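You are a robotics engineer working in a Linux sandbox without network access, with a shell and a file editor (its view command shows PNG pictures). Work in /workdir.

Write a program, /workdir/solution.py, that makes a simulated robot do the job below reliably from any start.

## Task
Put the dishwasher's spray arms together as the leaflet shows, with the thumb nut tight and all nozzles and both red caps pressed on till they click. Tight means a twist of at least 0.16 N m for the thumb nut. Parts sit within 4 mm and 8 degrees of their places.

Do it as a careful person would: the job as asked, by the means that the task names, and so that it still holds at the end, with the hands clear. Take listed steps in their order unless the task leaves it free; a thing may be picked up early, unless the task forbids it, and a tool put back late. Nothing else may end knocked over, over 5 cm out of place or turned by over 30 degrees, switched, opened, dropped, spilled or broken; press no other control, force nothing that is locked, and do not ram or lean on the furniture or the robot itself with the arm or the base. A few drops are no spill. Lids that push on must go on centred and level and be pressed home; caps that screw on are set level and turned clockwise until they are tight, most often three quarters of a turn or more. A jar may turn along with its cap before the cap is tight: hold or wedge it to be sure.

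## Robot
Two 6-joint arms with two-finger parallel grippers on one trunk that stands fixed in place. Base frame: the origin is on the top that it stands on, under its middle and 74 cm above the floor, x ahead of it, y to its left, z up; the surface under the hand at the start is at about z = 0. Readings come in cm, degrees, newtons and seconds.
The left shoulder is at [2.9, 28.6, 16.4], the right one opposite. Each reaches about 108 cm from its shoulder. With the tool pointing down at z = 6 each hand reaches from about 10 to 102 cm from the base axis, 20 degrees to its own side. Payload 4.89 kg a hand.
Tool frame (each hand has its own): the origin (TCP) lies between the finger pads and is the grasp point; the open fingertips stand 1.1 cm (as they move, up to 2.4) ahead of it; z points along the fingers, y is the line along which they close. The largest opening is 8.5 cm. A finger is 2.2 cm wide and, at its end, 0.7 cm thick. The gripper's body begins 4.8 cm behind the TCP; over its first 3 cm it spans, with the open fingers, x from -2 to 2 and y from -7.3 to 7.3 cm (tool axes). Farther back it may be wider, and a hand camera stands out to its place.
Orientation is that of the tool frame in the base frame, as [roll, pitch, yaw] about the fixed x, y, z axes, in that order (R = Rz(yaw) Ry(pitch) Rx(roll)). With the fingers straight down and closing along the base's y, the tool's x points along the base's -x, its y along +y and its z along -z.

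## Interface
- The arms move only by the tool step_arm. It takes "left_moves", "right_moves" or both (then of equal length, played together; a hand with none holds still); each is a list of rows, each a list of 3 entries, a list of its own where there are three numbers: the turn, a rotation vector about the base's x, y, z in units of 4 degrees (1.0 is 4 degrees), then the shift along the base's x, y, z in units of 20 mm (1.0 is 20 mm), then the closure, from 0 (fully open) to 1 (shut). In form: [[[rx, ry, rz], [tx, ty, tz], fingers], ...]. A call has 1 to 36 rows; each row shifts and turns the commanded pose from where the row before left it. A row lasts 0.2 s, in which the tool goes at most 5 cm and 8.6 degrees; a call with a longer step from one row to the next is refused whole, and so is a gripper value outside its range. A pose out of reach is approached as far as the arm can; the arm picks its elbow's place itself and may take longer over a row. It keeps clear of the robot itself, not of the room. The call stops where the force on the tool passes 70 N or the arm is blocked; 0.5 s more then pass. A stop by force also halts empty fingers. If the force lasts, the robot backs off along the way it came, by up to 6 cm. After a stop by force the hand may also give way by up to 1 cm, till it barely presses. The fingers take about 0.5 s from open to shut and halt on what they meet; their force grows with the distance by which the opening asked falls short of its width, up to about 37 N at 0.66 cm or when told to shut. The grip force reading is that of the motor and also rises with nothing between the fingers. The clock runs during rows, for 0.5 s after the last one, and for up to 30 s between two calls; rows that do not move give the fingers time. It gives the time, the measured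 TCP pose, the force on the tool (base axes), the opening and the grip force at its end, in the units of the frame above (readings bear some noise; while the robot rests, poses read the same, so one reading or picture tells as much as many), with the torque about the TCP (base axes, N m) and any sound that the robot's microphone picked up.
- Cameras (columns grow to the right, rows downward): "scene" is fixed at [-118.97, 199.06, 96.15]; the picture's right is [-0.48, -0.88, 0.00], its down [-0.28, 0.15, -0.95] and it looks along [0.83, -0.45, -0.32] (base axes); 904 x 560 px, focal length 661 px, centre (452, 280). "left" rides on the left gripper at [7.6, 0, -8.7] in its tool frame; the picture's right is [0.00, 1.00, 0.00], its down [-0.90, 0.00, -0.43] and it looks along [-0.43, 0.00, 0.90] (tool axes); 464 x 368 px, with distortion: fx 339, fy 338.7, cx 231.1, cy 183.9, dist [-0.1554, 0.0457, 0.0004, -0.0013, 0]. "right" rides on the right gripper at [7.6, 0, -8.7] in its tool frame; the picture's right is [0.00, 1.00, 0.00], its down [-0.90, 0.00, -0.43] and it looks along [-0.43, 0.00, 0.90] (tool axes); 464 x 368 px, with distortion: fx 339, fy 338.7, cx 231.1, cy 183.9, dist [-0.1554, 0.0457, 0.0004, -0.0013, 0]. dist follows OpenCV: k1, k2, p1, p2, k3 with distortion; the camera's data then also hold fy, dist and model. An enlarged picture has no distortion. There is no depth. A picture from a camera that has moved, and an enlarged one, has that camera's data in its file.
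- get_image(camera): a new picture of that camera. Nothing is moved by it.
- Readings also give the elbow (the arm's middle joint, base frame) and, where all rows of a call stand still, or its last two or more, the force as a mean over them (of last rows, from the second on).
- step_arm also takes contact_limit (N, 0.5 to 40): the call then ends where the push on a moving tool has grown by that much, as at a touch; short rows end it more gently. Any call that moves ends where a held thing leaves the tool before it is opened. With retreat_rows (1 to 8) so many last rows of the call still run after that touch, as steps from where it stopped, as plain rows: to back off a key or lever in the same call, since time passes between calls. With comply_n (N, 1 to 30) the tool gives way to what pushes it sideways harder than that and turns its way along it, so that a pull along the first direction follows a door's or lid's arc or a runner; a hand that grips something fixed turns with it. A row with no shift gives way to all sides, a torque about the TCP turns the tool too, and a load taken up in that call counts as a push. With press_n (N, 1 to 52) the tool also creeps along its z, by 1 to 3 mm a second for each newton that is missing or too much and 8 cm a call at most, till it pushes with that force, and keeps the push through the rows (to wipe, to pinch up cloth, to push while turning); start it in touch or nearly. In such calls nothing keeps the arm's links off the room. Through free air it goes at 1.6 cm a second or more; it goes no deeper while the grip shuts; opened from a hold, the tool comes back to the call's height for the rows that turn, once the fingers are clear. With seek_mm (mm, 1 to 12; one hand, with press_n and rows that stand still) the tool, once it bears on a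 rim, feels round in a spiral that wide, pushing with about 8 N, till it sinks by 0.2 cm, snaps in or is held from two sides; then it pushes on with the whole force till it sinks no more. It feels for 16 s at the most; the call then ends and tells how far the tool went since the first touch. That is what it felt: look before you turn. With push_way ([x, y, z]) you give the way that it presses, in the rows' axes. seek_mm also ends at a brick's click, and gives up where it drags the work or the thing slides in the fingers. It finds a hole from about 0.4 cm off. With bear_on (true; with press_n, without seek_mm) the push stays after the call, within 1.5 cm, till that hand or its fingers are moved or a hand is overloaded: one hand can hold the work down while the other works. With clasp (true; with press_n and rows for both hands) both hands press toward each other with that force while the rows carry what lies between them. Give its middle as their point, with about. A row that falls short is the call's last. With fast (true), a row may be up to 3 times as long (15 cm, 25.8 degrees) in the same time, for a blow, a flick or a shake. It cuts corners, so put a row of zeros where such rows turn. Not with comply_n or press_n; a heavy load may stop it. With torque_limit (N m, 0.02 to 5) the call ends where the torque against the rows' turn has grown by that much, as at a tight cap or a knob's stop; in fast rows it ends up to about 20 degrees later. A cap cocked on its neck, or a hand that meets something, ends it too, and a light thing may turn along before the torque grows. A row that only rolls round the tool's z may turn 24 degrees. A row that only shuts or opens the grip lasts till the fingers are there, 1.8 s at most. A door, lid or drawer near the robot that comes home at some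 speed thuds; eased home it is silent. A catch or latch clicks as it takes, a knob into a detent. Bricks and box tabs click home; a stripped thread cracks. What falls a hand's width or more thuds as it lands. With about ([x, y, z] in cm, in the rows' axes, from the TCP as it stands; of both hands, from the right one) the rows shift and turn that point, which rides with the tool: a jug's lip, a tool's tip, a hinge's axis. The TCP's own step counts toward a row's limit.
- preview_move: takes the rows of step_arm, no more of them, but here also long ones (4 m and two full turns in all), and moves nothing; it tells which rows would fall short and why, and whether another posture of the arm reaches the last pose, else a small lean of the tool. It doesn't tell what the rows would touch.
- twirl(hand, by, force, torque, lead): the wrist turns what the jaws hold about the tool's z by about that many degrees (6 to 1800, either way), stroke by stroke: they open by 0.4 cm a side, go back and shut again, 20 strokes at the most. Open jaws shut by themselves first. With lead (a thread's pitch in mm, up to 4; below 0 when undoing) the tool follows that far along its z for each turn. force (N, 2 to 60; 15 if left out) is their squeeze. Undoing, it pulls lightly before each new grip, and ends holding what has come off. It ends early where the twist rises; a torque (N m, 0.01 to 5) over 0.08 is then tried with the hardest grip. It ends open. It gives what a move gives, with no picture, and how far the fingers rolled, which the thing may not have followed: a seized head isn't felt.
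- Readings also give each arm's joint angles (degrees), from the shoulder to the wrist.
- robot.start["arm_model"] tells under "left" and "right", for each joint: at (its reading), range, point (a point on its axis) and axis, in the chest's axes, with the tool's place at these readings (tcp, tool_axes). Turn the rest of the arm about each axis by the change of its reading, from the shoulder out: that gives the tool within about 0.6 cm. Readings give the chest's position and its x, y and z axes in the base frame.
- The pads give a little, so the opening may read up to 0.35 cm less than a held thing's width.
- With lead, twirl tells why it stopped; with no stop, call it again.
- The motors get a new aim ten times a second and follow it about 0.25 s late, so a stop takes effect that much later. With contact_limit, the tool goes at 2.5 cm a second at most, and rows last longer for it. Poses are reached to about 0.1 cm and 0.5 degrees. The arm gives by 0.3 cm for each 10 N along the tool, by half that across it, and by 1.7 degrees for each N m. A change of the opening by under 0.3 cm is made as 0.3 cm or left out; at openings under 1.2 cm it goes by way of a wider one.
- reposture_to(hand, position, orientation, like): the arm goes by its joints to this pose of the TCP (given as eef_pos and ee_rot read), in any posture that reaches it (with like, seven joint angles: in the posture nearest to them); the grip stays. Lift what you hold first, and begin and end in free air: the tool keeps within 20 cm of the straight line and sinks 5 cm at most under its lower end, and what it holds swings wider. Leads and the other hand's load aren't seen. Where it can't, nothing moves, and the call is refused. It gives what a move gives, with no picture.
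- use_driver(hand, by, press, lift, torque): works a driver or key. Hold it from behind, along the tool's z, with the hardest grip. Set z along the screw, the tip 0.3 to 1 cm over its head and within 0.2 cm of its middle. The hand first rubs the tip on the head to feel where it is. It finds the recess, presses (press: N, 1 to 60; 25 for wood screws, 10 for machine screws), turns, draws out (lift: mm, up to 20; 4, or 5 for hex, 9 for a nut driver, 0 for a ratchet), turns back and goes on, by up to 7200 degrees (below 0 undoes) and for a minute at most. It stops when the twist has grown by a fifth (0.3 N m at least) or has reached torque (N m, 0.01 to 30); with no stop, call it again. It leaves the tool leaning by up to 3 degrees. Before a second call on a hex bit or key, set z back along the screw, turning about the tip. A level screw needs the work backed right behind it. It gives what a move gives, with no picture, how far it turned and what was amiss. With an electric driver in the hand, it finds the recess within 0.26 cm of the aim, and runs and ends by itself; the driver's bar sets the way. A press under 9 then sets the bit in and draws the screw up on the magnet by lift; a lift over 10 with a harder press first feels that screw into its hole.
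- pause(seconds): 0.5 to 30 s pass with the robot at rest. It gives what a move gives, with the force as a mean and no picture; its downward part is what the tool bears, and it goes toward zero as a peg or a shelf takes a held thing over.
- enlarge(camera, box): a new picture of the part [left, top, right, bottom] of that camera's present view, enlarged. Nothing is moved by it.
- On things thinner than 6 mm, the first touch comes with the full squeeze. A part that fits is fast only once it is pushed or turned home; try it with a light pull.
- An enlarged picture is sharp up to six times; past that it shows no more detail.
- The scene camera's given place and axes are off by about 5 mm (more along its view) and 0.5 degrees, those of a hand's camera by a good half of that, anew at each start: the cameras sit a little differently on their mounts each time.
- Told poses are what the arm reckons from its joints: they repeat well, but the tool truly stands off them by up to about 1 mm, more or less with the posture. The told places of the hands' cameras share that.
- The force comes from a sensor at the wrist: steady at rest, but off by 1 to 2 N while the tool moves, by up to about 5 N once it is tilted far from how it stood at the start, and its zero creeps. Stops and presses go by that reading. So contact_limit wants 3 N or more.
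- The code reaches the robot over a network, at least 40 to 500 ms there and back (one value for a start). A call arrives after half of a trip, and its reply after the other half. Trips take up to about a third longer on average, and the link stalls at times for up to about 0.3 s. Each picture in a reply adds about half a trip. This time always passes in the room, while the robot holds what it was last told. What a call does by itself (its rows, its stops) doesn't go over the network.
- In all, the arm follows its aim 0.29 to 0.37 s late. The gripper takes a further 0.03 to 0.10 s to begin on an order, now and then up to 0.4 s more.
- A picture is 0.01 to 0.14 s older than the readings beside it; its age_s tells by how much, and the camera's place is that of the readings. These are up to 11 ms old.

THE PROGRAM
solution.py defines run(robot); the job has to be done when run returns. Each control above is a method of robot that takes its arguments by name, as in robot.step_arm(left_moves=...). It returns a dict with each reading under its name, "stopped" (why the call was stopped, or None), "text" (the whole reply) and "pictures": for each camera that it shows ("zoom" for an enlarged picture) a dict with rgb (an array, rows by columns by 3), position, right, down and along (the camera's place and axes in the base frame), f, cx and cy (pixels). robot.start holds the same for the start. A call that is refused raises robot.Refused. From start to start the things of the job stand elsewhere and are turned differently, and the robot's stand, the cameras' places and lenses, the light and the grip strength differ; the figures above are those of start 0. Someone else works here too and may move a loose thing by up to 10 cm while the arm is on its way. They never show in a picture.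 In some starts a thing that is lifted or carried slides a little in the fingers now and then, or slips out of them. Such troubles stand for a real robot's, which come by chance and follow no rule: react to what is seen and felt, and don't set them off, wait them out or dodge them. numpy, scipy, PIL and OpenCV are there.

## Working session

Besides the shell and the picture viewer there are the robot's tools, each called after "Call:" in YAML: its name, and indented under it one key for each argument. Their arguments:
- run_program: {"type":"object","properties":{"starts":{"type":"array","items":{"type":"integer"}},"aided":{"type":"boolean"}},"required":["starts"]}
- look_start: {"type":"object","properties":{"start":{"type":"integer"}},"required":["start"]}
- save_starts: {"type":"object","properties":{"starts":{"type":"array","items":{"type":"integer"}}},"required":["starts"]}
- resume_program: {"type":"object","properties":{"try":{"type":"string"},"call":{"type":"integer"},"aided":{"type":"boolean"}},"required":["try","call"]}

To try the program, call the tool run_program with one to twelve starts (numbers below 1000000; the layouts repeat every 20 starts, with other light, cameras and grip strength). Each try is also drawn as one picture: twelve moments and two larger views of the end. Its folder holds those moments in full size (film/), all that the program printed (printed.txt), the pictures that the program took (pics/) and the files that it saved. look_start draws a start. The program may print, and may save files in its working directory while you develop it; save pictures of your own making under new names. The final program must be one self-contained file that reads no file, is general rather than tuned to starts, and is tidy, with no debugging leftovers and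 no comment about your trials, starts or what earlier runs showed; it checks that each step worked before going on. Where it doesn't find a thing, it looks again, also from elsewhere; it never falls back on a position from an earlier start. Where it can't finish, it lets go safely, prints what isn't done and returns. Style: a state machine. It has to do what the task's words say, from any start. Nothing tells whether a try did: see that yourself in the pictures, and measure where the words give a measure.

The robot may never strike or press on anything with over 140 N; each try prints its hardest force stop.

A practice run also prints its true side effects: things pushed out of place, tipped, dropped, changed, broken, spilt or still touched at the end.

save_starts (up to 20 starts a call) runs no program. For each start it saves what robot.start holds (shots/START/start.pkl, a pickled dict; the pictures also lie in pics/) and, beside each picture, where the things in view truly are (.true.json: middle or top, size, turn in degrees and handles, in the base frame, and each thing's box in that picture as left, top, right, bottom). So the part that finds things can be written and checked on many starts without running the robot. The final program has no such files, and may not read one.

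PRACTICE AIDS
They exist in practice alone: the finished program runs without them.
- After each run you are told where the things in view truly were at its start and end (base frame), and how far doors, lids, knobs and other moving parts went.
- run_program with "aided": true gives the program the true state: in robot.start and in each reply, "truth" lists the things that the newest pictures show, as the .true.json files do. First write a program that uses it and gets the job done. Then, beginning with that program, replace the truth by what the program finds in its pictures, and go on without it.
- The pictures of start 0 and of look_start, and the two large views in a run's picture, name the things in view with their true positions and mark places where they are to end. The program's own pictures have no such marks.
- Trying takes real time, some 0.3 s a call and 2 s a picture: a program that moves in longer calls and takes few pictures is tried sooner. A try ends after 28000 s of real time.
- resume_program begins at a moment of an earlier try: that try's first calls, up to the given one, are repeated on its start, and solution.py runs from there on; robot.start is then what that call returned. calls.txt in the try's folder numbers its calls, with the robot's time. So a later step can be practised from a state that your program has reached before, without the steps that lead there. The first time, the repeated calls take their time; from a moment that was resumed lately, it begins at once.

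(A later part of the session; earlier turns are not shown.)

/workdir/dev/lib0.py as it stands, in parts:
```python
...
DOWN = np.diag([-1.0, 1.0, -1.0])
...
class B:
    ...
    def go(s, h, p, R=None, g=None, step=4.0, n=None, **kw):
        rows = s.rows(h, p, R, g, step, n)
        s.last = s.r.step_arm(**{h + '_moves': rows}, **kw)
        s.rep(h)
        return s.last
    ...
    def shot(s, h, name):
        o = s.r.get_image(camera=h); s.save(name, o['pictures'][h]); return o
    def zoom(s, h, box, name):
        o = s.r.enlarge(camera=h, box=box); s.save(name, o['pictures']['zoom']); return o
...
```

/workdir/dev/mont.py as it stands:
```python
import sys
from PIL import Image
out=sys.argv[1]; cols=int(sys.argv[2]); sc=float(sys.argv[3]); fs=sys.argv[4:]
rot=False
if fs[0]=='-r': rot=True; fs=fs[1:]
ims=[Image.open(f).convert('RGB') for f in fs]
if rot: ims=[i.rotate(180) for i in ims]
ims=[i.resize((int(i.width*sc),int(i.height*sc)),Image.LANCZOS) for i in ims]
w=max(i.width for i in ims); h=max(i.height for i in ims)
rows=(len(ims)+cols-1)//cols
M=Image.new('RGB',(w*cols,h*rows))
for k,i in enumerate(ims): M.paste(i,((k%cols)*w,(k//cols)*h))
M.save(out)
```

View /tmp/m.png

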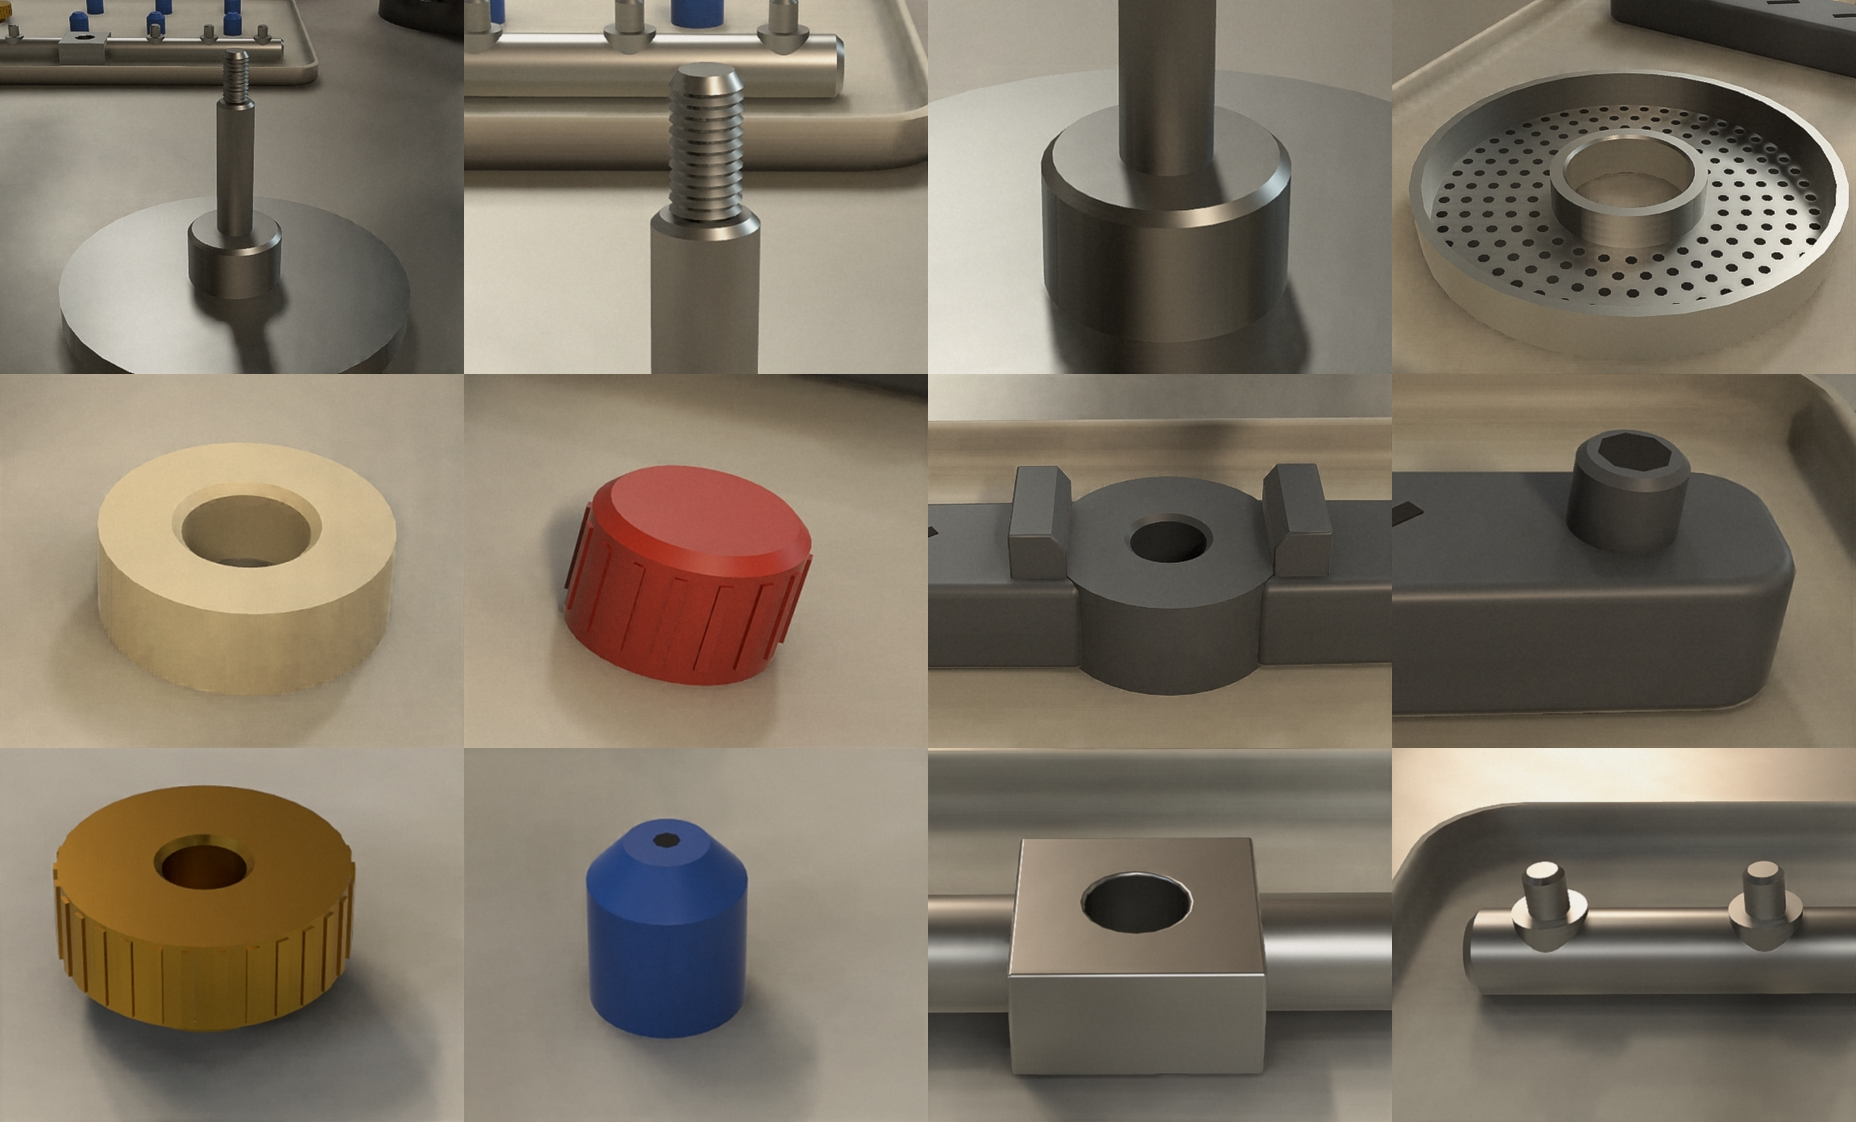

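View /tmp/m2.png

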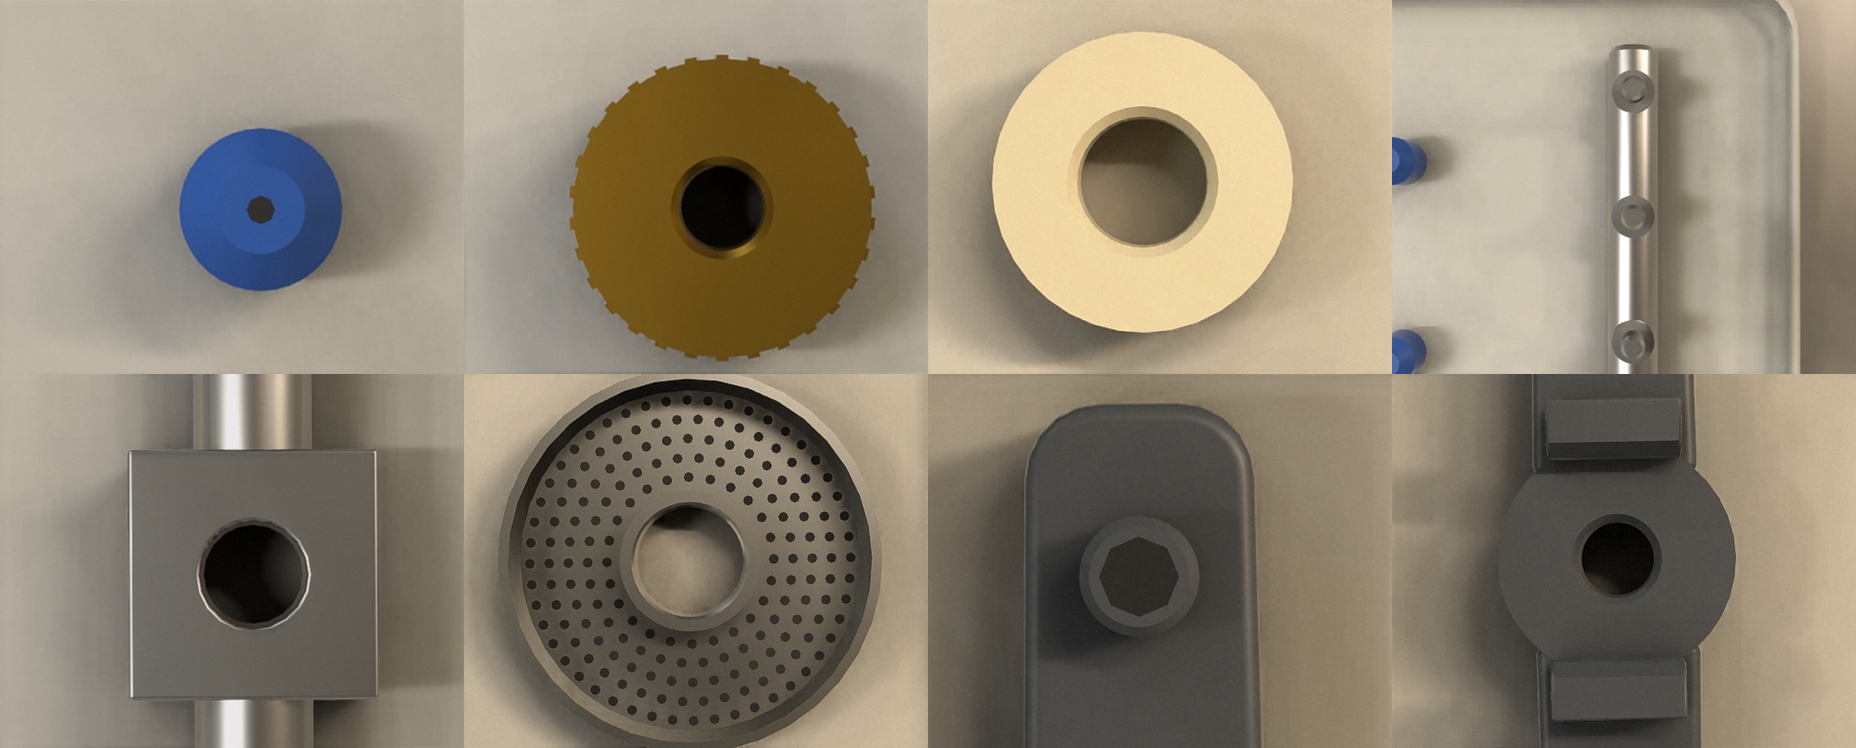

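```bash
cd /workdir; cat > dev/meas.py <<'EOF'
import pickle, numpy as np
D='runs/005_start0/'
def L(n): return pickle.load(open(D+n+'.pkl','rb'))
def ray(p,u,v,rot=False):
    H,W=p['rgb'].shape[:2]
    if rot: u=W-1-u; v=H-1-v
    d=p['along']+p['right']*(u-p['cx'])/p['f']+p['down']*(v-p['cy'])/p['f']
    return p['position'],d
def onz(p,u,v,z,rot=False):
    o,d=ray(p,u,v,rot); return o+d*(z-o[2])/d[2]
def ax(p,u,v,A,rot=True):
    o,d=ray(p,u,v,rot); t=((A[:2]-o[:2])@d[:2])/(d[:2]@d[:2]); P=o+t*d
    return 'r %.3f z %.3f'%(np.linalg.norm(P[:2]-A[:2]),P[2])
p=L('foottip'); A=onz(p,241,70,9.1,True); print('tip',A)
for n,uv in [('tipedge',(216,70)),('thread',(204,92)),('sh top',(200,210)),('sh',(186,222)),('sh',(296,222))]: print(n,ax(p,*uv,A))
p=L('footboss')
for n,uv in [('spbase',(191,155)),('spbase',(286,155)),('bosstop',(124,155)),('boss',(113,170)),('boss',(363,170)),('bossbot',(117,282)),('bossbot',(359,282))]: print(n,ax(p,*uv,A))
p=L('foot')
for n,uv in [('disc',(59,292)),('disc',(410,292))]: print(n,ax(p,*uv,A))
print('wash'); p=L('washhub_top')
c=onz(p,1617-1392,558-374,2.3); print(c)
for n,uv,z in [('hubL',(1498,558),2.3),('hubR',(1735,558),2.3),('holeo',(1573,558),2.3),('hole',(1582,558),2.2),('lug in',(1617,459),2.8),('lug topin',(1617,442),3.1),('lug out',(1617,399),3.1),('lug in2',(1617,659),2.8),('lug side',(1547,420),3.1),('lug side',(1680,420),3.1),('body',(1533,390),2.2),('body',(1696,390),2.2)]:
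    print(n,(onz(p,uv[0]-1392,uv[1]-374,z)-c).round(2))
p=L('washend_top'); s=onz(p,1139-928,577-374,3.1); print('stub',s,s-c)
for n,uv,z in [('stub',(1080,577),3.0),('dark',(1099,577),3.1),('end',(1139,404),2.2),('side',(1025,577),2.2),('side',(1256,577),2.2)]: print(n,(onz(p,uv[0]-928,uv[1]-374,z)-s).round(2))
p=L('washhub'); o=(928,374)
A=onz(p,1169-928,690-374,0.4,True); print('bottom front',A)
A=np.array([A[0],A[1]-1.95,0])
for n,uv in [('hubtop centre',(1171,538))]: print(n,ax(p,uv[0]-o[0],uv[1]-o[1],A))
print('rinse'); p=L('rinsehub_top'); c=onz(p,254,574-374,2.2); print(c)
for n,uv,z in [('a',(129,451),2.2),('b',(378,697),2.2),('hole',(197,574),2.2),('holein',(204,574),2.2),('tube',(193,400),1.3),('tube',(312,400),1.3)]: print(n,(onz(p,uv[0],uv[1]-374,z)-c).round(2))
p=L('rinseend_top')
for n,uv,z in [('end',(1633,45),1.5),('s1',(1633,90),2.9),('s2',(1633,216),2.9),('s3',(1633,343),2.9)]: print(n,(onz(p,uv[0]-1392,uv[1],z)-c).round(2))
p=L('rinsehub'); A=onz(p,1138-928,1073-748,0.4,True); print(A); print('front top',ax(p,1138-928,974-748,A))
p=L('rinseend'); A=onz(p,1764-1392,869-748,2.9,True); print(A)
for n,uv in [('top',(1749,869)),('stub',(1743,880)),('collar',(1728,911)),('collar',(1803,911))]: print(n,ax(p,uv[0]-1392,uv[1]-748,A))
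p=L('nut'); A=onz(p,204,858-748,1.9,True); print('nut',A)
for n,uv in [('edge',(56,861)),('ch',(154,858)),('bottom side',(60,950))]: print(n,ax(p,uv[0],uv[1]-748,A))
print('bot front',ax(p,204,1027-748,A+[0,-1.4,0]))
p=L('noz'); A=onz(p,666-464,842-748,2.1,True); print('noz',A)
for n,uv in [('top',(626,842)),('sh',(587,880)),('bot',(590,992))]: print(n,ax(p,uv[0]-464,uv[1]-748,A))
p=L('screen_top'); c=onz(p,689-464,560-374,1.6); print('screen',c)
for n,uv,z in [('hole',(638,560),1.5),('ch',(633,560),1.6),('collar',(620,560),1.6),('rim in',(507,560),1.8),('rim',(497,560),1.8),('h1',(689,477),.6),('h2',(689,458),.6),('h3',(697,439),.6),('h4',(697,419),.6),('h5',(687,400),.6)]: print(n,(onz(p,uv[0]-464,uv[1]-374,z)-c).round(2))
p=L('ring_top'); c=onz(p,1143-928,182,1.4); print('ring',c)
for n,uv,z in [('hole',(1078,182),1.3),('ch',(1067,182),1.4),('out',(992,182),1.4)]: print(n,(onz(p,uv[0]-928,uv[1],z)-c).round(2))
EOF
python3 dev/meas.py
```

```text
tip [26.87145174  2.91196777  9.1       ]
tipedge r 0.267 z 9.100
thread r 0.396 z 8.860
sh top r 0.445 z 7.530
sh r 0.600 z 7.393
sh r 0.612 z 7.397
spbase r 0.610 z 2.894
spbase r 0.613 z 2.900
bosstop r 1.471 z 2.937
boss r 1.617 z 2.727
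boss r 1.607 z 2.741
bossbot r 1.606 z 1.023
bossbot r 1.606 z 1.040
disc r 6.005 z 1.380
disc r 6.036 z 1.451
wash
[37.31095891 28.0502202   2.3       ]
hubL [-0.01 -2.01  0.  ]
hubR [0.01 2.   0.  ]
holeo [-0.   -0.74  0.  ]
hole [-0.  -0.6 -0.1]
lug in [-1.64  0.01  0.5 ]
lug topin [-1.89  0.01  0.8 ]
lug out [-2.59  0.02  0.8 ]
lug in2 [ 1.67 -0.    0.5 ]
lug side [-2.25 -1.12  0.8 ]
lug side [-2.24  1.04  0.8 ]
body [-2.86 -1.42 -0.1 ]
body [-2.85  1.35 -0.1 ]
stub [25.14330265 27.77665721  3.1       ] [-12.16765626  -0.27356298   0.8       ]
stub [ 0.  -0.6 -0.1]
dark [ 0.  -0.4  0. ]
end [-1.81 -0.03 -0.9 ]
side [ 0.02 -1.22 -0.9 ]
side [ 0.01  1.21 -0.9 ]
bottom front [37.20917678 30.17374239  0.4       ]
hubtop centre r 0.043 z 2.150
rinse
[ 37.63254171 -26.25044254   2.2       ]
a [-1.56 -1.58  0.  ]
b [1.56 1.57 0.  ]
hole [ 0.   -0.72  0.  ]
holein [ 0.   -0.63  0.  ]
tube [-2.29 -0.8  -0.9 ]
tube [-2.29  0.77 -0.9 ]
end [-14.14  -0.03  -0.7 ]
s1 [-12.53  -0.04   0.7 ]
s2 [-8.84 -0.02  0.7 ]
s3 [-5.13 -0.01  0.7 ]
[ 37.26181419 -27.81557896   0.4       ]
front top r 0.009 z 1.987
[ 28.4391496  -26.28105681   2.9       ]
top r 0.259 z 2.922
stub r 0.378 z 2.707
collar r 0.685 z 2.092
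collar r 0.641 z 1.983
nut [ 47.27157834 -37.63302385   1.9       ]
edge r 1.529 z 1.952
ch r 0.518 z 1.912
bottom side r 1.535 z 0.827
bot front r 0.003 z 0.771
noz [ 32.95419154 -33.74080972   2.1       ]
top r 0.372 z 2.108
sh r 0.746 z 1.700
bot r 0.750 z 0.386
screen [44.04143145 40.17556195  1.6       ]
hole [-0.   -1.55 -0.1 ]
ch [-0.01 -1.7   0.  ]
collar [-0.01 -2.09  0.  ]
rim in [-0.02 -5.46  0.2 ]
rim [-0.02 -5.76  0.2 ]
h1 [-2.62 -0.   -1.  ]
h2 [-3.22  0.   -1.  ]
h3 [-3.83  0.26 -1.  ]
h4 [-4.46  0.26 -1.  ]
h5 [-5.06 -0.05 -1.  ]
ring [32.99205244 42.42251306  1.4       ]
hole [-0.   -0.66 -0.1 ]
ch [-0.   -0.77  0.  ]
out [-0.01 -1.52  0.  ]
```

```bash
cd /workdir
cp dev/lib0.py solution.py; cat >> solution.py <<'EOF'
def run(robot):
    b = B(robot)
    b.go('right', [40, -35, 30], DOWN)
    b.go('left', [38, 35, 20], DOWN)
    def st(d, rv=(0, 0, 0), g=0, n=1, **kw):
        b.last = robot.step_arm(left_moves=[[[x / 4 / n for x in rv], [x / 2 / n for x in d], g]] * n, **kw)
        l = b.last
        print(d, rv, g, '->', l['time_s'], l['left_eef_pos'], l['left_ee_rot'], l['left_wrist_force'], l['left_finger_gap'], l['left_grasp_force'], l['stopped'])
    for i in range(3): st((0, 0, 0))
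    for i in range(4): st((0.03, 0, 0))
    for i in range(3): st((-0.03, 0, 0))
    for i in range(3): st((0, 0.1, 0))
    for i in range(2): st((0, 0, 0), (0.3, 0, 0))
    for i in range(3): st((0, 0, -1))
    for i in range(2): st((0, 0, -3), n=4)
    b.shot('left', 'f0')
    for g in (0.25, 0.5, 0.75, 0.9, 1):
        st((0, 0, 0), g=g)
        b.shot('left', 'f%d' % (g * 100))
    b.zoom('left', [171, 210, 291, 305], 'fz')
    b.grip['left'] = 1
    b.go('left', [38, 35, 4], DOWN)
    b.go('left', [38, 35, 2], DOWN, contact_limit=4, step=0.2)
    print(b.last['text'])
    st((0, 0, 0), g=1)
    st((0, 0, 0), g=1)
    st((0, 0, 1), g=1)
EOF
```

```text
(no output)
```

Call:
run_program:
  starts: [0]
  aided: true

```text
start 0: the program ran to its end; ended at 36 s after 39 calls; force stops 0; side effects: none; picture: runs/006_start0/film.png
truly, at the start (base frame, cm): filter screen middle [44.1, 40.4, 1.1], turned -89.0 degrees; bearing ring middle [33.1, 42.6, 0.9], turned -89.0 degrees; wash arm middle [37.4, 28.2, 1.7], turned 1.0 degrees; rinse arm middle [37.5, -26.5, 1.7], turned -90.0 degrees; thumb nut middle [47.5, -38.0, 1.2], turned 0.0 degrees; flushing cap middle [26.1, 43.0, 1.1], turned 1.0 degrees; flushing cap middle [26.2, 36.0, 1.1], turned 1.0 degrees; wash arm leaflet middle [64.5, 0.0, 13.3], turned -90.0 degrees; right wash arm tray middle [37.5, -34.5, 0.7], turned -90.0 degrees; left wash arm tray middle [37.2, 35.7, 0.7], turned -89.0 degrees
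truly, at the end (base frame, cm): spindle foot middle [27.0, 2.9, 4.6], turned -150.0 degrees; filter screen middle [44.4, 37.3, 1.1], turned -94.0 degrees; bearing ring middle [33.1, 42.6, 0.9], turned -89.0 degrees; wash arm middle [37.4, 28.2, 1.7], turned 1.0 degrees; rinse arm middle [37.5, -26.5, 1.7], turned -90.0 degrees; thumb nut middle [47.5, -38.0, 1.2], turned 0.0 degrees; rinse nozzle middle [33.2, -34.0, 1.3], turned 0.0 degrees; rinse nozzle middle [33.2, -41.5, 1.3], turned 0.0 degrees; rinse nozzle middle [39.4, -34.0, 1.3], turned 0.0 degrees; rinse nozzle middle [39.4, -41.5, 1.3], turned 0.0 degrees; flushing cap middle [26.1, 43.0, 1.1], turned 1.0 degrees; flushing cap middle [26.2, 36.0, 1.1], turned 1.0 degrees; left wash arm tray middle [37.2, 35.7, 0.7], turned -89.0 degrees; right wash arm tray middle [37.5, -34.5, 0.7], turned -90.0 degrees; ring carrier middle [35.1, 40.3, -37.2], turned -90.0 degrees; wash arm leaflet middle [64.5, 0.0, 13.3], turned -90.0 degrees
2, -180.0] [-0.3, 0.4, -0.2] 8.51 0.0 None
(0, 0, -1) (0, 0, 0) 0 -> 20.6 [38.05, 35.31, 17.05] [179.6, 0.2, -180.0] [0.1, 0.5, 0.7] 8.51 0.1 None
(0, 0, -3) (0, 0, 0) 0 -> 22.1 [38.03, 35.3, 14.04] [179.6, 0.2, -180.0] [0.0, 0.2, 0.9] 8.51 0.0 None
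(0, 0, -3) (0, 0, 0) 0 -> 23.6 [38.04, 35.29, 10.98] [179.6, 0.2, -180.0] [-0.1, 0.0, 0.7] 8.51 0.1 None
(0, 0, 0) (0, 0, 0) 0.25 -> 25.0 [38.06, 35.29, 11.0] [179.3, -0.2, -180.0] [0.3, 0.3, 0.3] 6.43 0.1 None
(0, 0, 0) (0, 0, 0) 0.5 -> 26.4 [38.05, 35.28, 10.99] [179.3, -0.2, -180.0] [0.0, 0.3, 0.6] 4.24 0.0 None
(0, 0, 0) (0, 0, 0) 0.75 -> 27.8 [38.05, 35.28, 10.99] [179.3, -0.2, -180.0] [0.0, 0.3, 0.5] 2.11 0.1 None
(0, 0, 0) (0, 0, 0) 0.9 -> 29.2 [38.05, 35.28, 10.99] [179.3, -0.2, -180.0] [0.2, 0.4, 0.5] 0.83 0.1 None
(0, 0, 0) (0, 0, 0) 1 -> 30.6 [38.05, 35.28, 10.99] [179.3, -0.2, -180.0] [0.1, 0.5, 0.4] 0.0 29.6 None
 left t 32.2 [37.96, 35.0, 4.07] [-179.9, -0.1, 180.0] F [-0.3, -0.4, 2.9] T [-0.02, 0.07, -0.01] gap 0.0 29.8 stop None []
 left t 33.5 [37.99, 34.99, 3.95] [-179.9, 0.0, 180.0] F [-0.1, 0.4, 0.1] T [-0.05, 0.0, 0.0] gap 0.0 29.9 stop stopped in row 3 (left hand): the force on the tool changed by as much as was asked; the commanded pose now lies on the row's line, as far along as the tool got []
time_s: 33.5
left_eef_pos: [37.99, 34.99, 3.95]
left_ee_rot: [-179.9, 0.0, 180.0]
left_wrist_force: [-0.1, 0.4, 0.1]
left_wrist_torque: [-0.05, 0.0, 0.0]
left_finger_gap: 0.0
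left_grasp_force: 29.9
left_joint angles: [-11.9, -6.5, 0.0, 147.5, 141.0, 89.9, -11.9]
left_elbow: [1.4, 40.31, 58.6]
right_eef_pos: [40.05, -35.01, 29.95]
right_ee_rot: [180.0, 0.0, 180.0]
right_wrist_force: [0.1, 0.2, 0.2]
right_wrist_torque: [-0.01, 0.01, 0.01]
right_finger_gap: 8.51
right_grasp_force: 0.0
right_joint angles: [-11.0, -23.8, 0.0, 115.4, 91.7, 90.0, -11.1]
right_elbow: [-10.69, -38.01, 55.3]
left joints allow a turn about the tool's z of: [160.0, -180.0]
chest position: [-0.01, 0.0, 16.4]
chest axes: [[1.0, 0.0, 0.0], [0.0, 1.0, 0.0], [0.0, 0.0, 1.0]]
stopped in row 3 (left hand): the force on the tool changed by as much as was asked; the commanded pose now lies on the row's line, as far along as the tool got
(0, 0, 0) (0, 0, 0) 1 -> 34.4 [38.0, 35.0, 3.97] [-179.9, 0.0, 180.0] [-0.1, 0.2, 0.1] 0.0 30.4 None
(0, 0, 0) (0, 0, 0) 1 -> 35.3 [38.0, 35.0, 3.97] [-179.9, 0.0, 180.0] [0.1, 0.1, 0.2] 0.0 30.2 None
(0, 0, 1) (0, 0, 0) 1 -> 36.2 [38.0, 34.98, 5.06] [-179.9, 0.0, 180.0] [-0.4, 0.3, 0.5] 0.0 29.5 None
```

```bash
cd /workdir; head -30 runs/006_start0/printed.txt | cut -c1-200; python3 dev/mont.py /tmp/m.png 3 1 runs/006_start0/{f0,f50,f75,f90,f100,fz}.png
```

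```text
 right t 1.9 [40.0, -35.03, 29.94] [179.9, 0.2, 180.0] F [0.0, 0.3, 0.5] T [-0.04, 0.01, 0.0] gap 8.51 0.0 stop None []
 left t 4.2 [38.0, 35.02, 20.0] [-179.8, 0.1, 180.0] F [0.4, 0.5, 0.4] T [-0.07, 0.04, 0.01] gap 8.51 0.0 stop None []
(0, 0, 0) (0, 0, 0) 0 -> 5.1 [38.04, 35.0, 20.04] [180.0, 0.0, 180.0] [0.4, 0.4, 0.2] 8.51 0.2 None
(0, 0, 0) (0, 0, 0) 0 -> 6.0 [38.04, 35.0, 20.04] [180.0, 0.0, 180.0] [0.5, 0.4, 0.4] 8.51 0.0 None
(0, 0, 0) (0, 0, 0) 0 -> 6.9 [38.04, 35.0, 20.04] [180.0, 0.0, 180.0] [0.4, 0.5, 0.2] 8.51 0.0 None
(0.03, 0, 0) (0, 0, 0) 0 -> 7.8 [38.04, 35.0, 20.04] [180.0, 0.0, 180.0] [0.5, 0.4, 0.3] 8.51 0.0 None
(0.03, 0, 0) (0, 0, 0) 0 -> 8.7 [38.04, 35.0, 20.04] [180.0, 0.0, 180.0] [0.6, 0.4, 0.3] 8.51 0.0 None
(0.03, 0, 0) (0, 0, 0) 0 -> 9.7 [38.12, 34.94, 20.05] [180.0, 0.0, 180.0] [0.5, 0.3, 0.6] 8.51 0.1 None
(0.03, 0, 0) (0, 0, 0) 0 -> 10.6 [38.16, 35.03, 20.06] [180.0, 0.0, 180.0] [0.2, 0.0, 0.3] 8.51 0.1 None
(-0.03, 0, 0) (0, 0, 0) 0 -> 11.5 [38.16, 35.03, 20.06] [180.0, 0.0, 180.0] [0.4, 0.3, 0.4] 8.51 0.0 None
(-0.03, 0, 0) (0, 0, 0) 0 -> 12.4 [38.02, 34.99, 20.05] [180.0, 0.0, 180.0] [-0.1, 0.0, 0.2] 8.51 0.0 None
(-0.03, 0, 0) (0, 0, 0) 0 -> 13.3 [38.02, 34.99, 20.06] [180.0, 0.0, 180.0] [0.0, 0.2, 0.3] 8.51 0.1 None
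(0, 0.1, 0) (0, 0, 0) 0 -> 14.2 [38.1, 35.09, 20.03] [180.0, 0.0, 180.0] [-0.1, -0.1, 0.5] 8.51 0.1 None
(0, 0.1, 0) (0, 0, 0) 0 -> 15.1 [38.04, 35.23, 20.02] [180.0, 0.0, 180.0] [0.0, 0.4, -0.1] 8.51 0.1 None
(0, 0.1, 0) (0, 0, 0) 0 -> 16.0 [38.1, 35.3, 20.01] [180.0, 0.0, 180.0] [0.2, 0.3, 0.2] 8.51 0.0 None
(0, 0, 0) (0.3, 0, 0) 0 -> 16.9 [38.09, 35.29, 20.01] [180.0, 0.0, 180.0] [0.0, 0.1, 0.2] 8.51 0.0 None
(0, 0, 0) (0.3, 0, 0) 0 -> 17.9 [38.08, 35.29, 20.0] [179.6, 0.2, -180.0] [-0.1, 0.1, 0.1] 8.51 0.1 None
(0, 0, -1) (0, 0, 0) 0 -> 18.8 [38.1, 35.29, 19.06] [179.6, 0.2, -180.0] [0.1, 0.1, 0.5] 8.51 0.1 None
(0, 0, -1) (0, 0, 0) 0 -> 19.7 [38.05, 35.3, 18.01] [179.6, 0.2, -180.0] [-0.3, 0.4, -0.2] 8.51 0.0 None
(0, 0, -1) (0, 0, 0) 0 -> 20.6 [38.05, 35.31, 17.05] [179.6, 0.2, -180.0] [0.1, 0.5, 0.7] 8.51 0.1 None
(0, 0, -3) (0, 0, 0) 0 -> 22.1 [38.03, 35.3, 14.04] [179.6, 0.2, -180.0] [0.0, 0.2, 0.9] 8.51 0.0 None
(0, 0, -3) (0, 0, 0) 0 -> 23.6 [38.04, 35.29, 10.98] [179.6, 0.2, -180.0] [-0.1, 0.0, 0.7] 8.51 0.1 None
(0, 0, 0) (0, 0, 0) 0.25 -> 25.0 [38.06, 35.29, 11.0] [179.3, -0.2, -180.0] [0.3, 0.3, 0.3] 6.43 0.1 None
(0, 0, 0) (0, 0, 0) 0.5 -> 26.4 [38.05, 35.28, 10.99] [179.3, -0.2, -180.0] [0.0, 0.3, 0.6] 4.24 0.0 None
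(0, 0, 0) (0, 0, 0) 0.75 -> 27.8 [38.05, 35.28, 10.99] [179.3, -0.2, -180.0] [0.0, 0.3, 0.5] 2.11 0.1 None
(0, 0, 0) (0, 0, 0) 0.9 -> 29.2 [38.05, 35.28, 10.99] [179.3, -0.2, -180.0] [0.2, 0.4, 0.5] 0.83 0.1 None
(0, 0, 0) (0, 0, 0) 1 -> 30.6 [38.05, 35.28, 10.99] [179.3, -0.2, -180.0] [0.1, 0.5, 0.4] 0.0 29.6 None
 left t 32.2 [37.96, 35.0, 4.07] [-179.9, -0.1, 180.0] F [-0.3, -0.4, 2.9] T [-0.02, 0.07, -0.01] gap 0.0 29.8 stop None []
 left t 33.5 [37.99, 34.99, 3.95] [-179.9, 0.0, 180.0] F [-0.1, 0.4, 0.1] T [-0.05, 0.0, 0.0] gap 0.0 29.9 stop stopped in row 3 (left hand): the force on the tool changed by as much as was asked; the
time_s: 33.5
```

View /tmp/m.png

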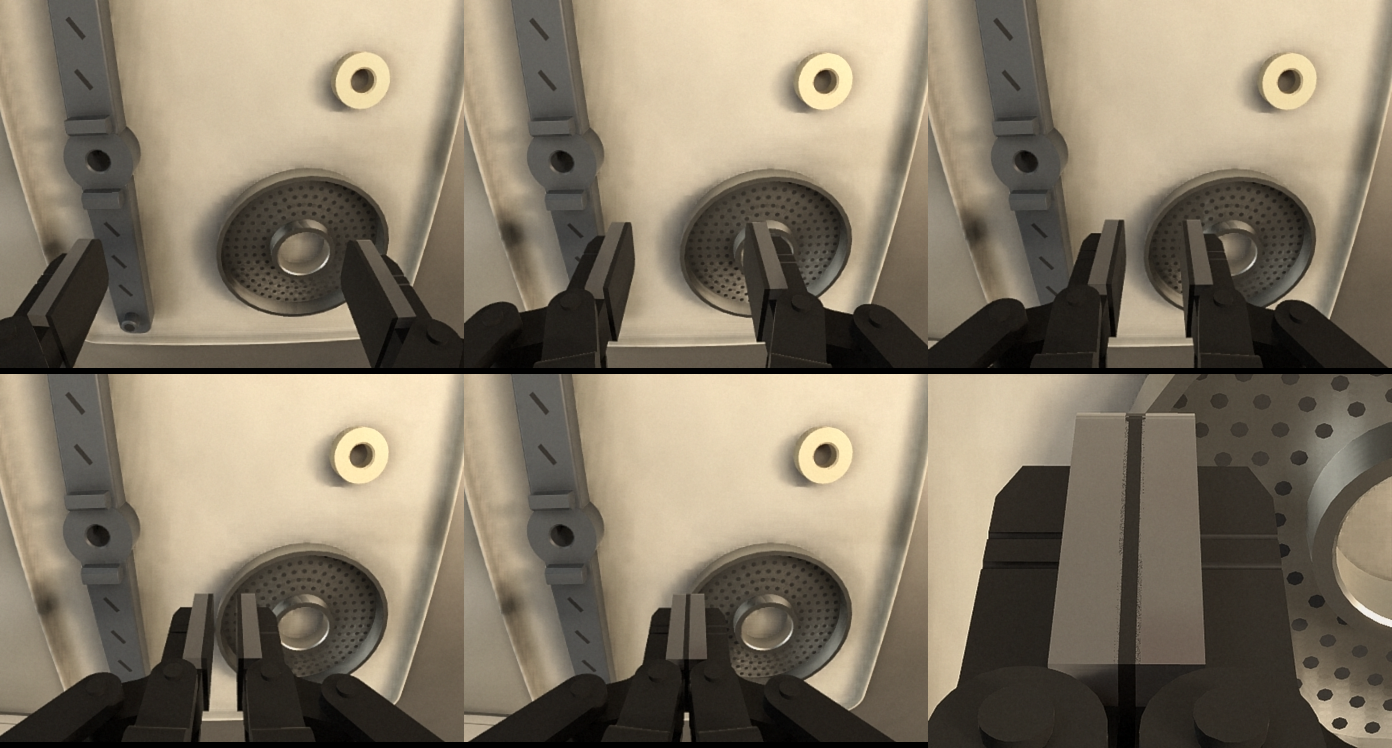

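```bash
cd /workdir; cat > dev/lib1.py <<'EOF'
import numpy as np, json, pickle
from scipy.spatial.transform import Rotation as Rot
from PIL import Image
DOWN = np.diag([-1.0, 1.0, -1.0])
def Rz(a): return Rot.from_euler('z', a, degrees=True).as_matrix()
def Ry(a): return Rot.from_euler('y', a, degrees=True).as_matrix()
def Rx(a): return Rot.from_euler('x', a, degrees=True).as_matrix()
LOG = open('log.txt', 'w')
def log(*a): print(*a, file=LOG, flush=True)
def tip(g): return 1.1 + np.sqrt(5.715**2 - (g / 2 - 0.55)**2) - np.sqrt(5.715**2 - 3.7**2)
def proj(pic, P):
    d = np.array(P) - pic['position']
    return pic['cx'] + pic['f'] * (d @ pic['right']) / (d @ pic['along']), pic['cy'] + pic['f'] * (d @ pic['down']) / (d @ pic['along'])
CAM = np.array([7.6, 0, -8.7]); AL = np.array([-0.43, 0, 0.903])
def aim(P, dist, elev, az):
    R = Rz(az) @ Ry(-(64.5 - elev)) @ DOWN
    return np.array(P) - R @ AL * dist - R @ CAM, R
class B:
    def __init__(s, robot):
        s.r = robot; s.last = robot.start; s.n = 0
        s.g = {h: (1.0 if s.last[h + '_grasp_force'] > 5 else 1 - s.last[h + '_finger_gap'] / 8.51) for h in ('left', 'right')}
        s.g = {h: float(np.clip(v, 0, 1)) for h, v in s.g.items()}
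        s.cmd = {h: s.pose(h) for h in s.g}
    def pose(s, h):
        return np.array(s.last[h + '_eef_pos'], float), Rot.from_euler('xyz', s.last[h + '_ee_rot'], degrees=True).as_matrix()
    def go(s, h, p=None, R=None, gap=None, step=4.0, n=None, by=None, tag='', **kw):
        p0, R0 = s.cmd[h]
        if gap is not None: s.g[h] = float(np.clip(1 - gap / 8.5, 0, 1))
        if by is not None: p = p0 + by
        p = p0 if p is None else np.array(p, float)
        R = R0 if R is None else R
        d = p - p0; rv = np.degrees(Rot.from_matrix(R @ R0.T).as_rotvec())
        if n is None: n = max(1, int(np.ceil(max(np.linalg.norm(d) / step, np.linalg.norm(rv) / 8))))
        rows = [[list(map(float, rv / n / 4)), list(map(float, d / n / 2)), s.g[h]]] * n
        s.last = s.r.step_arm(**{h + '_moves': rows}, **kw)
        s.cmd[h] = (p, R)
        m = s.pose(h)
        if 'seek_mm' in kw or 'comply_n' in kw or np.linalg.norm((m[0] - p)[:2]) > 0.3: s.cmd[h] = (m[0], R)
        elif s.last['stopped'] or 'press_n' in kw: s.cmd[h] = (np.array([p[0], p[1], m[0][2]]), R)
        s.rep(h, tag + str(kw or ''))
        return s.last
    def rep(s, h, tag=''):
        l = s.last; s.n += 1
        extra = [x for x in l['text'].split('\n') if not x.startswith(('time_s', 'left_', 'right_', 'chest', 'left joints', 'right joints'))]
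        log(tag, h[0], l['time_s'], l[h + '_eef_pos'], l[h + '_ee_rot'], 'F', l[h + '_wrist_force'], 'T', l[h + '_wrist_torque'], 'g', l[h + '_finger_gap'], l[h + '_grasp_force'], extra or '')
    def save(s, name, pic):
        Image.fromarray(pic['rgb']).save(name + '.png')
        pic = dict(pic); pic['reading'] = {k: v for k, v in s.last.items() if k not in ('pictures', 'arm_model')}
        pickle.dump(pic, open(name + '.pkl', 'wb'))
    def shot(s, h, name):
        o = s.r.get_image(camera=h); s.save(name, o['pictures'][h]); s.truth = o.get('truth'); return o
    def zoom(s, h, box, name):
        o = s.r.enlarge(camera=h, box=box); s.save(name, o['pictures']['zoom']); s.truth = o.get('truth'); return o
    def zoom_at(s, h, P, half, name):
        p, R = s.pose(h)
        pic = dict(position=p + R @ CAM, right=R[:, 1], along=R @ AL, down=R @ [-.903, 0, -.43], f=339, cx=231, cy=184)
        u, v = proj(pic, P); d = (np.array(P) - pic['position']) @ pic['along']
        w = 339 * half / d
        return s.zoom(h, [int(max(0, u - w)), int(max(0, v - w * .793)), int(min(464, u + w)), int(min(368, v + w * .793))], name)
    def things(s, name):
        t = s.truth['things'] if isinstance(s.truth, dict) else s.truth
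        return [x for x in t if x['name'] == name]
    def show(s, *names):
        for n in names:
            for t in s.things(n): log('   truth', n, t['centre'], t['yaw'], t['tilt'], t['foot_top_z'])
EOF
cp dev/lib1.py solution.py; cat >> solution.py <<'EOF'
def pick(b, h, name, near, width, ztip, dyaw=None):
    b.go(h, [near[0], near[1], 14], DOWN, gap=width + 1.5)
    b.go(h, [near[0], near[1], 8.5])
    b.shot(h, 'pick_' + name[:4] + str(b.n))
    t = min(b.things(name), key=lambda t: np.hypot(*(np.array(t['centre'][:2]) - near)))
    R = DOWN if dyaw is None else Rz((t['yaw'] + dyaw + 90) % 180 - 90) @ DOWN
    b.go(h, [*t['centre'][:2], 7], R)
    b.go(h, [*t['centre'][:2], ztip + tip(width)], step=1.5)
    b.go(h, gap=0, tag='grip ' + name)
    b.go(h, by=[0, 0, 12], step=3)
    b.go(h, n=3, tag='weigh')
    p, R = b.pose(h)
    b.zoom_at(h, p + [0, 0, -2], 3.5 if width < 3.5 else 6, 'held_' + name[:4])
def run(robot):
    b = B(robot)
    b.go('right', [40, -35, 25], DOWN)
    F = np.array([27.0, 2.9])
    pick(b, 'left', 'filter screen', [44.1, 40.4], 4.1, 0.85)
    b.go('left', [*F, 15])
    b.shot('left', 'over_screen'); b.show('spindle foot', 'filter screen')
    F = np.array(b.things('spindle foot')[0]['centre'][:2])
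    b.go('left', [*F, 7], step=2)
    b.go('left', [*F, 3], step=0.3, contact_limit=5)
    b.go('left', gap=5.2)
    b.go('left', [*F, 15], step=3)
    b.shot('left', 'done_screen'); b.show('spindle foot', 'filter screen')
    pick(b, 'left', 'bearing ring', [33.1, 42.6], 3.0, 0.6)
    b.go('left', [*F, 14])
    b.zoom_at('left', [*F, 10], 4, 'over_ring'); b.show('spindle foot', 'bearing ring')
    b.go('left', [*F, 4.5], step=0.3, contact_limit=5)
    b.go('left', gap=4.2)
    b.go('left', [*F, 15], step=3)
    b.shot('left', 'done_ring'); b.show('spindle foot', 'bearing ring')
    pick(b, 'left', 'wash arm', [37.4, 28.2], 3.9, 0.8, 0)
    b.go('left', [*F, 14], Rz(45) @ DOWN)
    b.shot('left', 'over_wash'); b.show('spindle foot', 'wash arm')
    b.go('left', [*F, 5.5], step=0.3, contact_limit=5)
    b.go('left', gap=5.2)
    b.go('left', [*F, 15], step=3)
    b.shot('left', 'done_wash'); b.show('spindle foot', 'wash arm')
    b.go('left', [35, 35, 20], DOWN)
    pick(b, 'right', 'rinse arm', [37.5, -26.5], 3.2, 1.0, 90)
    b.go('right', [*F, 14], Rz(-45) @ DOWN)
    b.shot('right', 'over_rinse'); b.show('spindle foot', 'wash arm', 'rinse arm')
    b.go('right', [*F, 7.5], step=0.3, contact_limit=5)
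    b.go('right', gap=4.4)
    b.go('right', [*F, 15], step=3)
    b.shot('right', 'done_rinse'); b.show('spindle foot', 'wash arm', 'rinse arm')
    pick(b, 'right', 'thumb nut', [47.5, -38], 3.0, 0.9)
    b.go('right', [*F, 14], DOWN)
    b.zoom_at('right', [*F, 10], 4, 'over_nut'); b.show('spindle foot', 'thumb nut')
    b.go('right', [*F, 10], step=0.2, contact_limit=5)
    b.zoom_at('right', [*F, 9], 4, 'on_nut'); b.show('spindle foot', 'thumb nut')
EOF
```

```text
(no output)
```

Call:
run_program:
  starts: [0]
  aided: true

```text
start 0: the program ran to its end; ended at 101 s after 76 calls; force stops 1, the hardest at 134 N; side effects: arms foot is still touched; picture: runs/007_start0/film.png
truly, at the start (base frame, cm): filter screen middle [44.1, 40.4, 1.1], turned -89.0 degrees; bearing ring middle [33.1, 42.6, 0.9], turned -89.0 degrees; wash arm middle [37.4, 28.2, 1.7], turned 1.0 degrees; rinse arm middle [37.5, -26.5, 1.7], turned -90.0 degrees; thumb nut middle [47.5, -38.0, 1.2], turned 0.0 degrees; flushing cap middle [26.1, 43.0, 1.1], turned 1.0 degrees; flushing cap middle [26.2, 36.0, 1.1], turned 1.0 degrees; wash arm leaflet middle [64.5, 0.0, 13.3], turned -90.0 degrees; right wash arm tray middle [37.5, -34.5, 0.7], turned -90.0 degrees; left wash arm tray middle [37.2, 35.7, 0.7], turned -89.0 degrees
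truly, at the end (base frame, cm): spindle foot middle [27.0, 2.9, 4.6], turned -150.0 degrees; filter screen middle [44.2, 40.3, 1.1], turned -91.0 degrees; wash arm middle [27.1, 2.8, 5.3], turned 45.0 degrees; rinse arm middle [27.0, 3.0, 7.1], turned -135.0 degrees; flushing cap middle [26.1, 43.0, 1.1], turned 1.0 degrees; flushing cap middle [26.2, 36.0, 1.1], turned 1.0 degrees; left wash arm tray middle [37.2, 35.7, 0.7], turned -89.0 degrees; wash arm leaflet middle [64.5, 0.0, 13.3], turned -90.0 degrees; left sauce pump tray middle [29.7, -14.1, -23.9], turned -90.0 degrees; right wash arm tray middle [37.5, -34.5, 0.7], turned -90.0 degrees
```

```bash
cd /workdir; D=$(ls -d runs/* | tail -1); echo $D; grep -E "truth|grip|weigh|contact" $D/log.txt | cut -c1-230; tail -2 $D/calls.txt
```

```text
runs/007_start0
grip filter screen l 9.7 [44.11, 40.37, 3.06] [180.0, 0.0, 180.0] F [0.7, 0.6, 0.4] T [0.0, 0.1, -0.02] g 4.08 36.6 
weigh l 12.3 [44.08, 40.35, 13.39] [-180.0, 0.2, 180.0] F [-0.2, -0.2, 0.0] T [0.0, -0.02, -0.01] g 0.0 30.0 
   truth spindle foot [27.0, 2.9, 4.6] -150.0 0 [0.0, 9.1]
   truth filter screen [44.2, 40.3, 1.1] -91.0 0 [0.4, 1.8]
{'contact_limit': 5} l 18.1 [27.06, 2.83, 11.48] [179.9, 0.1, 180.0] F [-0.1, -0.1, 1.4] T [-0.01, 0.0, 0.01] g 0.0 29.5 ['stops so far: 1, the hardest at 134 N', "stopped in row 2 (left hand): the force on the tool changed by as 
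   truth spindle foot [27.0, 2.9, 4.6] -150.0 0 [0.0, 9.1]
   truth filter screen [44.2, 40.3, 1.1] -91.0 0 [0.4, 1.8]
grip bearing ring l 29.1 [33.12, 42.46, 3.02] [-180.0, 0.1, 180.0] F [0.1, 0.3, 0.8] T [-0.03, 0.01, 0.01] g 2.91 36.4 ['stops so far: 1, the hardest at 134 N']
weigh l 31.9 [33.12, 42.47, 15.01] [-180.0, 0.1, 180.0] F [-0.1, 0.0, 0.1] T [-0.01, -0.02, -0.01] g 2.91 36.3 ['stops so far: 1, the hardest at 134 N']
   truth spindle foot [27.0, 2.9, 4.6] -150.0 0 [0.0, 9.1]
   truth bearing ring [27.0, 2.8, 11.9] -89.0 0 [11.4, 12.4]
{'contact_limit': 5} l 39.7 [27.07, 2.82, 9.65] [180.0, 0.3, -180.0] F [-0.1, 0.5, 0.4] T [-0.07, -0.01, -0.01] g 2.88 36.6 ['stops so far: 1, the hardest at 134 N', "stopped in row 17 (left hand): the force on the tool changed by
   truth spindle foot [27.0, 2.9, 4.6] -150.0 0 [0.0, 9.1]
   truth bearing ring [27.0, 2.9, 3.5] -91.0 0 [3.0, 4.0]
grip wash arm l 49.6 [37.49, 28.0, 3.17] [-180.0, 0.4, -179.0] F [0.2, 0.6, 0.4] T [-0.09, -0.03, -0.02] g 3.87 36.7 ['stops so far: 1, the hardest at 134 N']
weigh l 52.4 [37.46, 28.04, 15.19] [-180.0, 0.4, -179.0] F [0.6, 0.4, -0.6] T [-0.05, 0.07, 0.0] g 3.87 36.8 ['stops so far: 1, the hardest at 134 N']
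   truth spindle foot [27.0, 2.9, 4.6] -150.0 0 [0.0, 9.1]
   truth wash arm [26.9, 2.7, 12.6] 45.0 0 [11.2, 14.0]
{'contact_limit': 5} l 58.7 [27.08, 2.77, 10.15] [179.8, 0.3, -134.9] F [0.7, 1.0, 0.4] T [0.05, -0.02, 0.0] g 3.87 36.8 ['stops so far: 1, the hardest at 134 N', "stopped in row 16 (left hand): the force on the tool changed by as
   truth spindle foot [27.0, 2.9, 4.6] -150.0 0 [0.0, 9.1]
   truth wash arm [27.1, 2.8, 5.3] 45.0 0 [4.0, 6.7]
grip rinse arm r 70.1 [37.53, -26.45, 3.4] [180.0, 0.1, -180.0] F [-0.7, -0.2, 3.7] T [0.08, 0.17, 0.04] g 3.2 36.5 ['stops so far: 1, the hardest at 134 N']
weigh r 72.9 [37.49, -26.51, 15.33] [180.0, 0.1, -180.0] F [0.2, 0.0, -2.4] T [-0.01, 0.02, 0.0] g 3.2 36.8 ['stops so far: 1, the hardest at 134 N']
   truth spindle foot [27.0, 2.9, 4.6] -150.0 0 [0.0, 9.1]
   truth wash arm [27.1, 2.8, 5.3] 45.0 0 [4.0, 6.7]
   truth rinse arm [27.0, 3.0, 12.2] -135.0 0 [11.0, 13.5]
{'contact_limit': 5} r 80.3 [27.0, 2.96, 8.94] [180.0, 0.1, 135.0] F [-0.1, 0.3, -1.7] T [-0.04, -0.02, 0.02] g 3.2 36.5 ['stops so far: 1, the hardest at 134 N', "stopped in row 19 (right hand): the force on the tool changed by a
   truth spindle foot [27.0, 2.9, 4.6] -150.0 0 [0.0, 9.1]
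   truth wash arm [27.1, 2.8, 5.3] 45.0 0 [4.0, 6.7]
   truth rinse arm [27.0, 3.0, 7.1] -135.0 0 [5.8, 8.3]
grip thumb nut r 90.8 [47.5, -37.93, 3.29] [-179.9, 0.0, 180.0] F [0.0, 0.8, 0.8] T [-0.08, 0.01, 0.0] g 2.88 37.1 ['stops so far: 1, the hardest at 134 N']
weigh r 93.5 [47.55, -37.97, 12.8] [-179.9, 0.0, 180.0] F [0.0, 0.1, -0.6] T [0.0, 0.0, -0.01] g 0.0 29.8 ['stops so far: 1, the hardest at 134 N']
   truth spindle foot [27.0, 2.9, 4.6] -150.0 0 [0.0, 9.1]
   truth thumb nut [46.3, -37.6, 1.2] 5.0 0 [0.4, 1.9]
{'contact_limit': 5} r 101.0 [27.02, 3.0, 11.49] [-179.9, 0.0, -180.0] F [0.0, 0.4, 0.9] T [-0.05, 0.0, 0.01] g 0.0 29.6 ['stops so far: 1, the hardest at 134 N', "stopped in row 15 (right hand): the force on the tool changed by a
   truth spindle foot [27.0, 2.9, 4.6] -150.0 0 [0.0, 9.1]
   truth thumb nut [46.3, -37.6, 1.2] 5.0 0 [0.4, 1.9]
75 101.0 s step_arm
76 101.1 s enlarge
```

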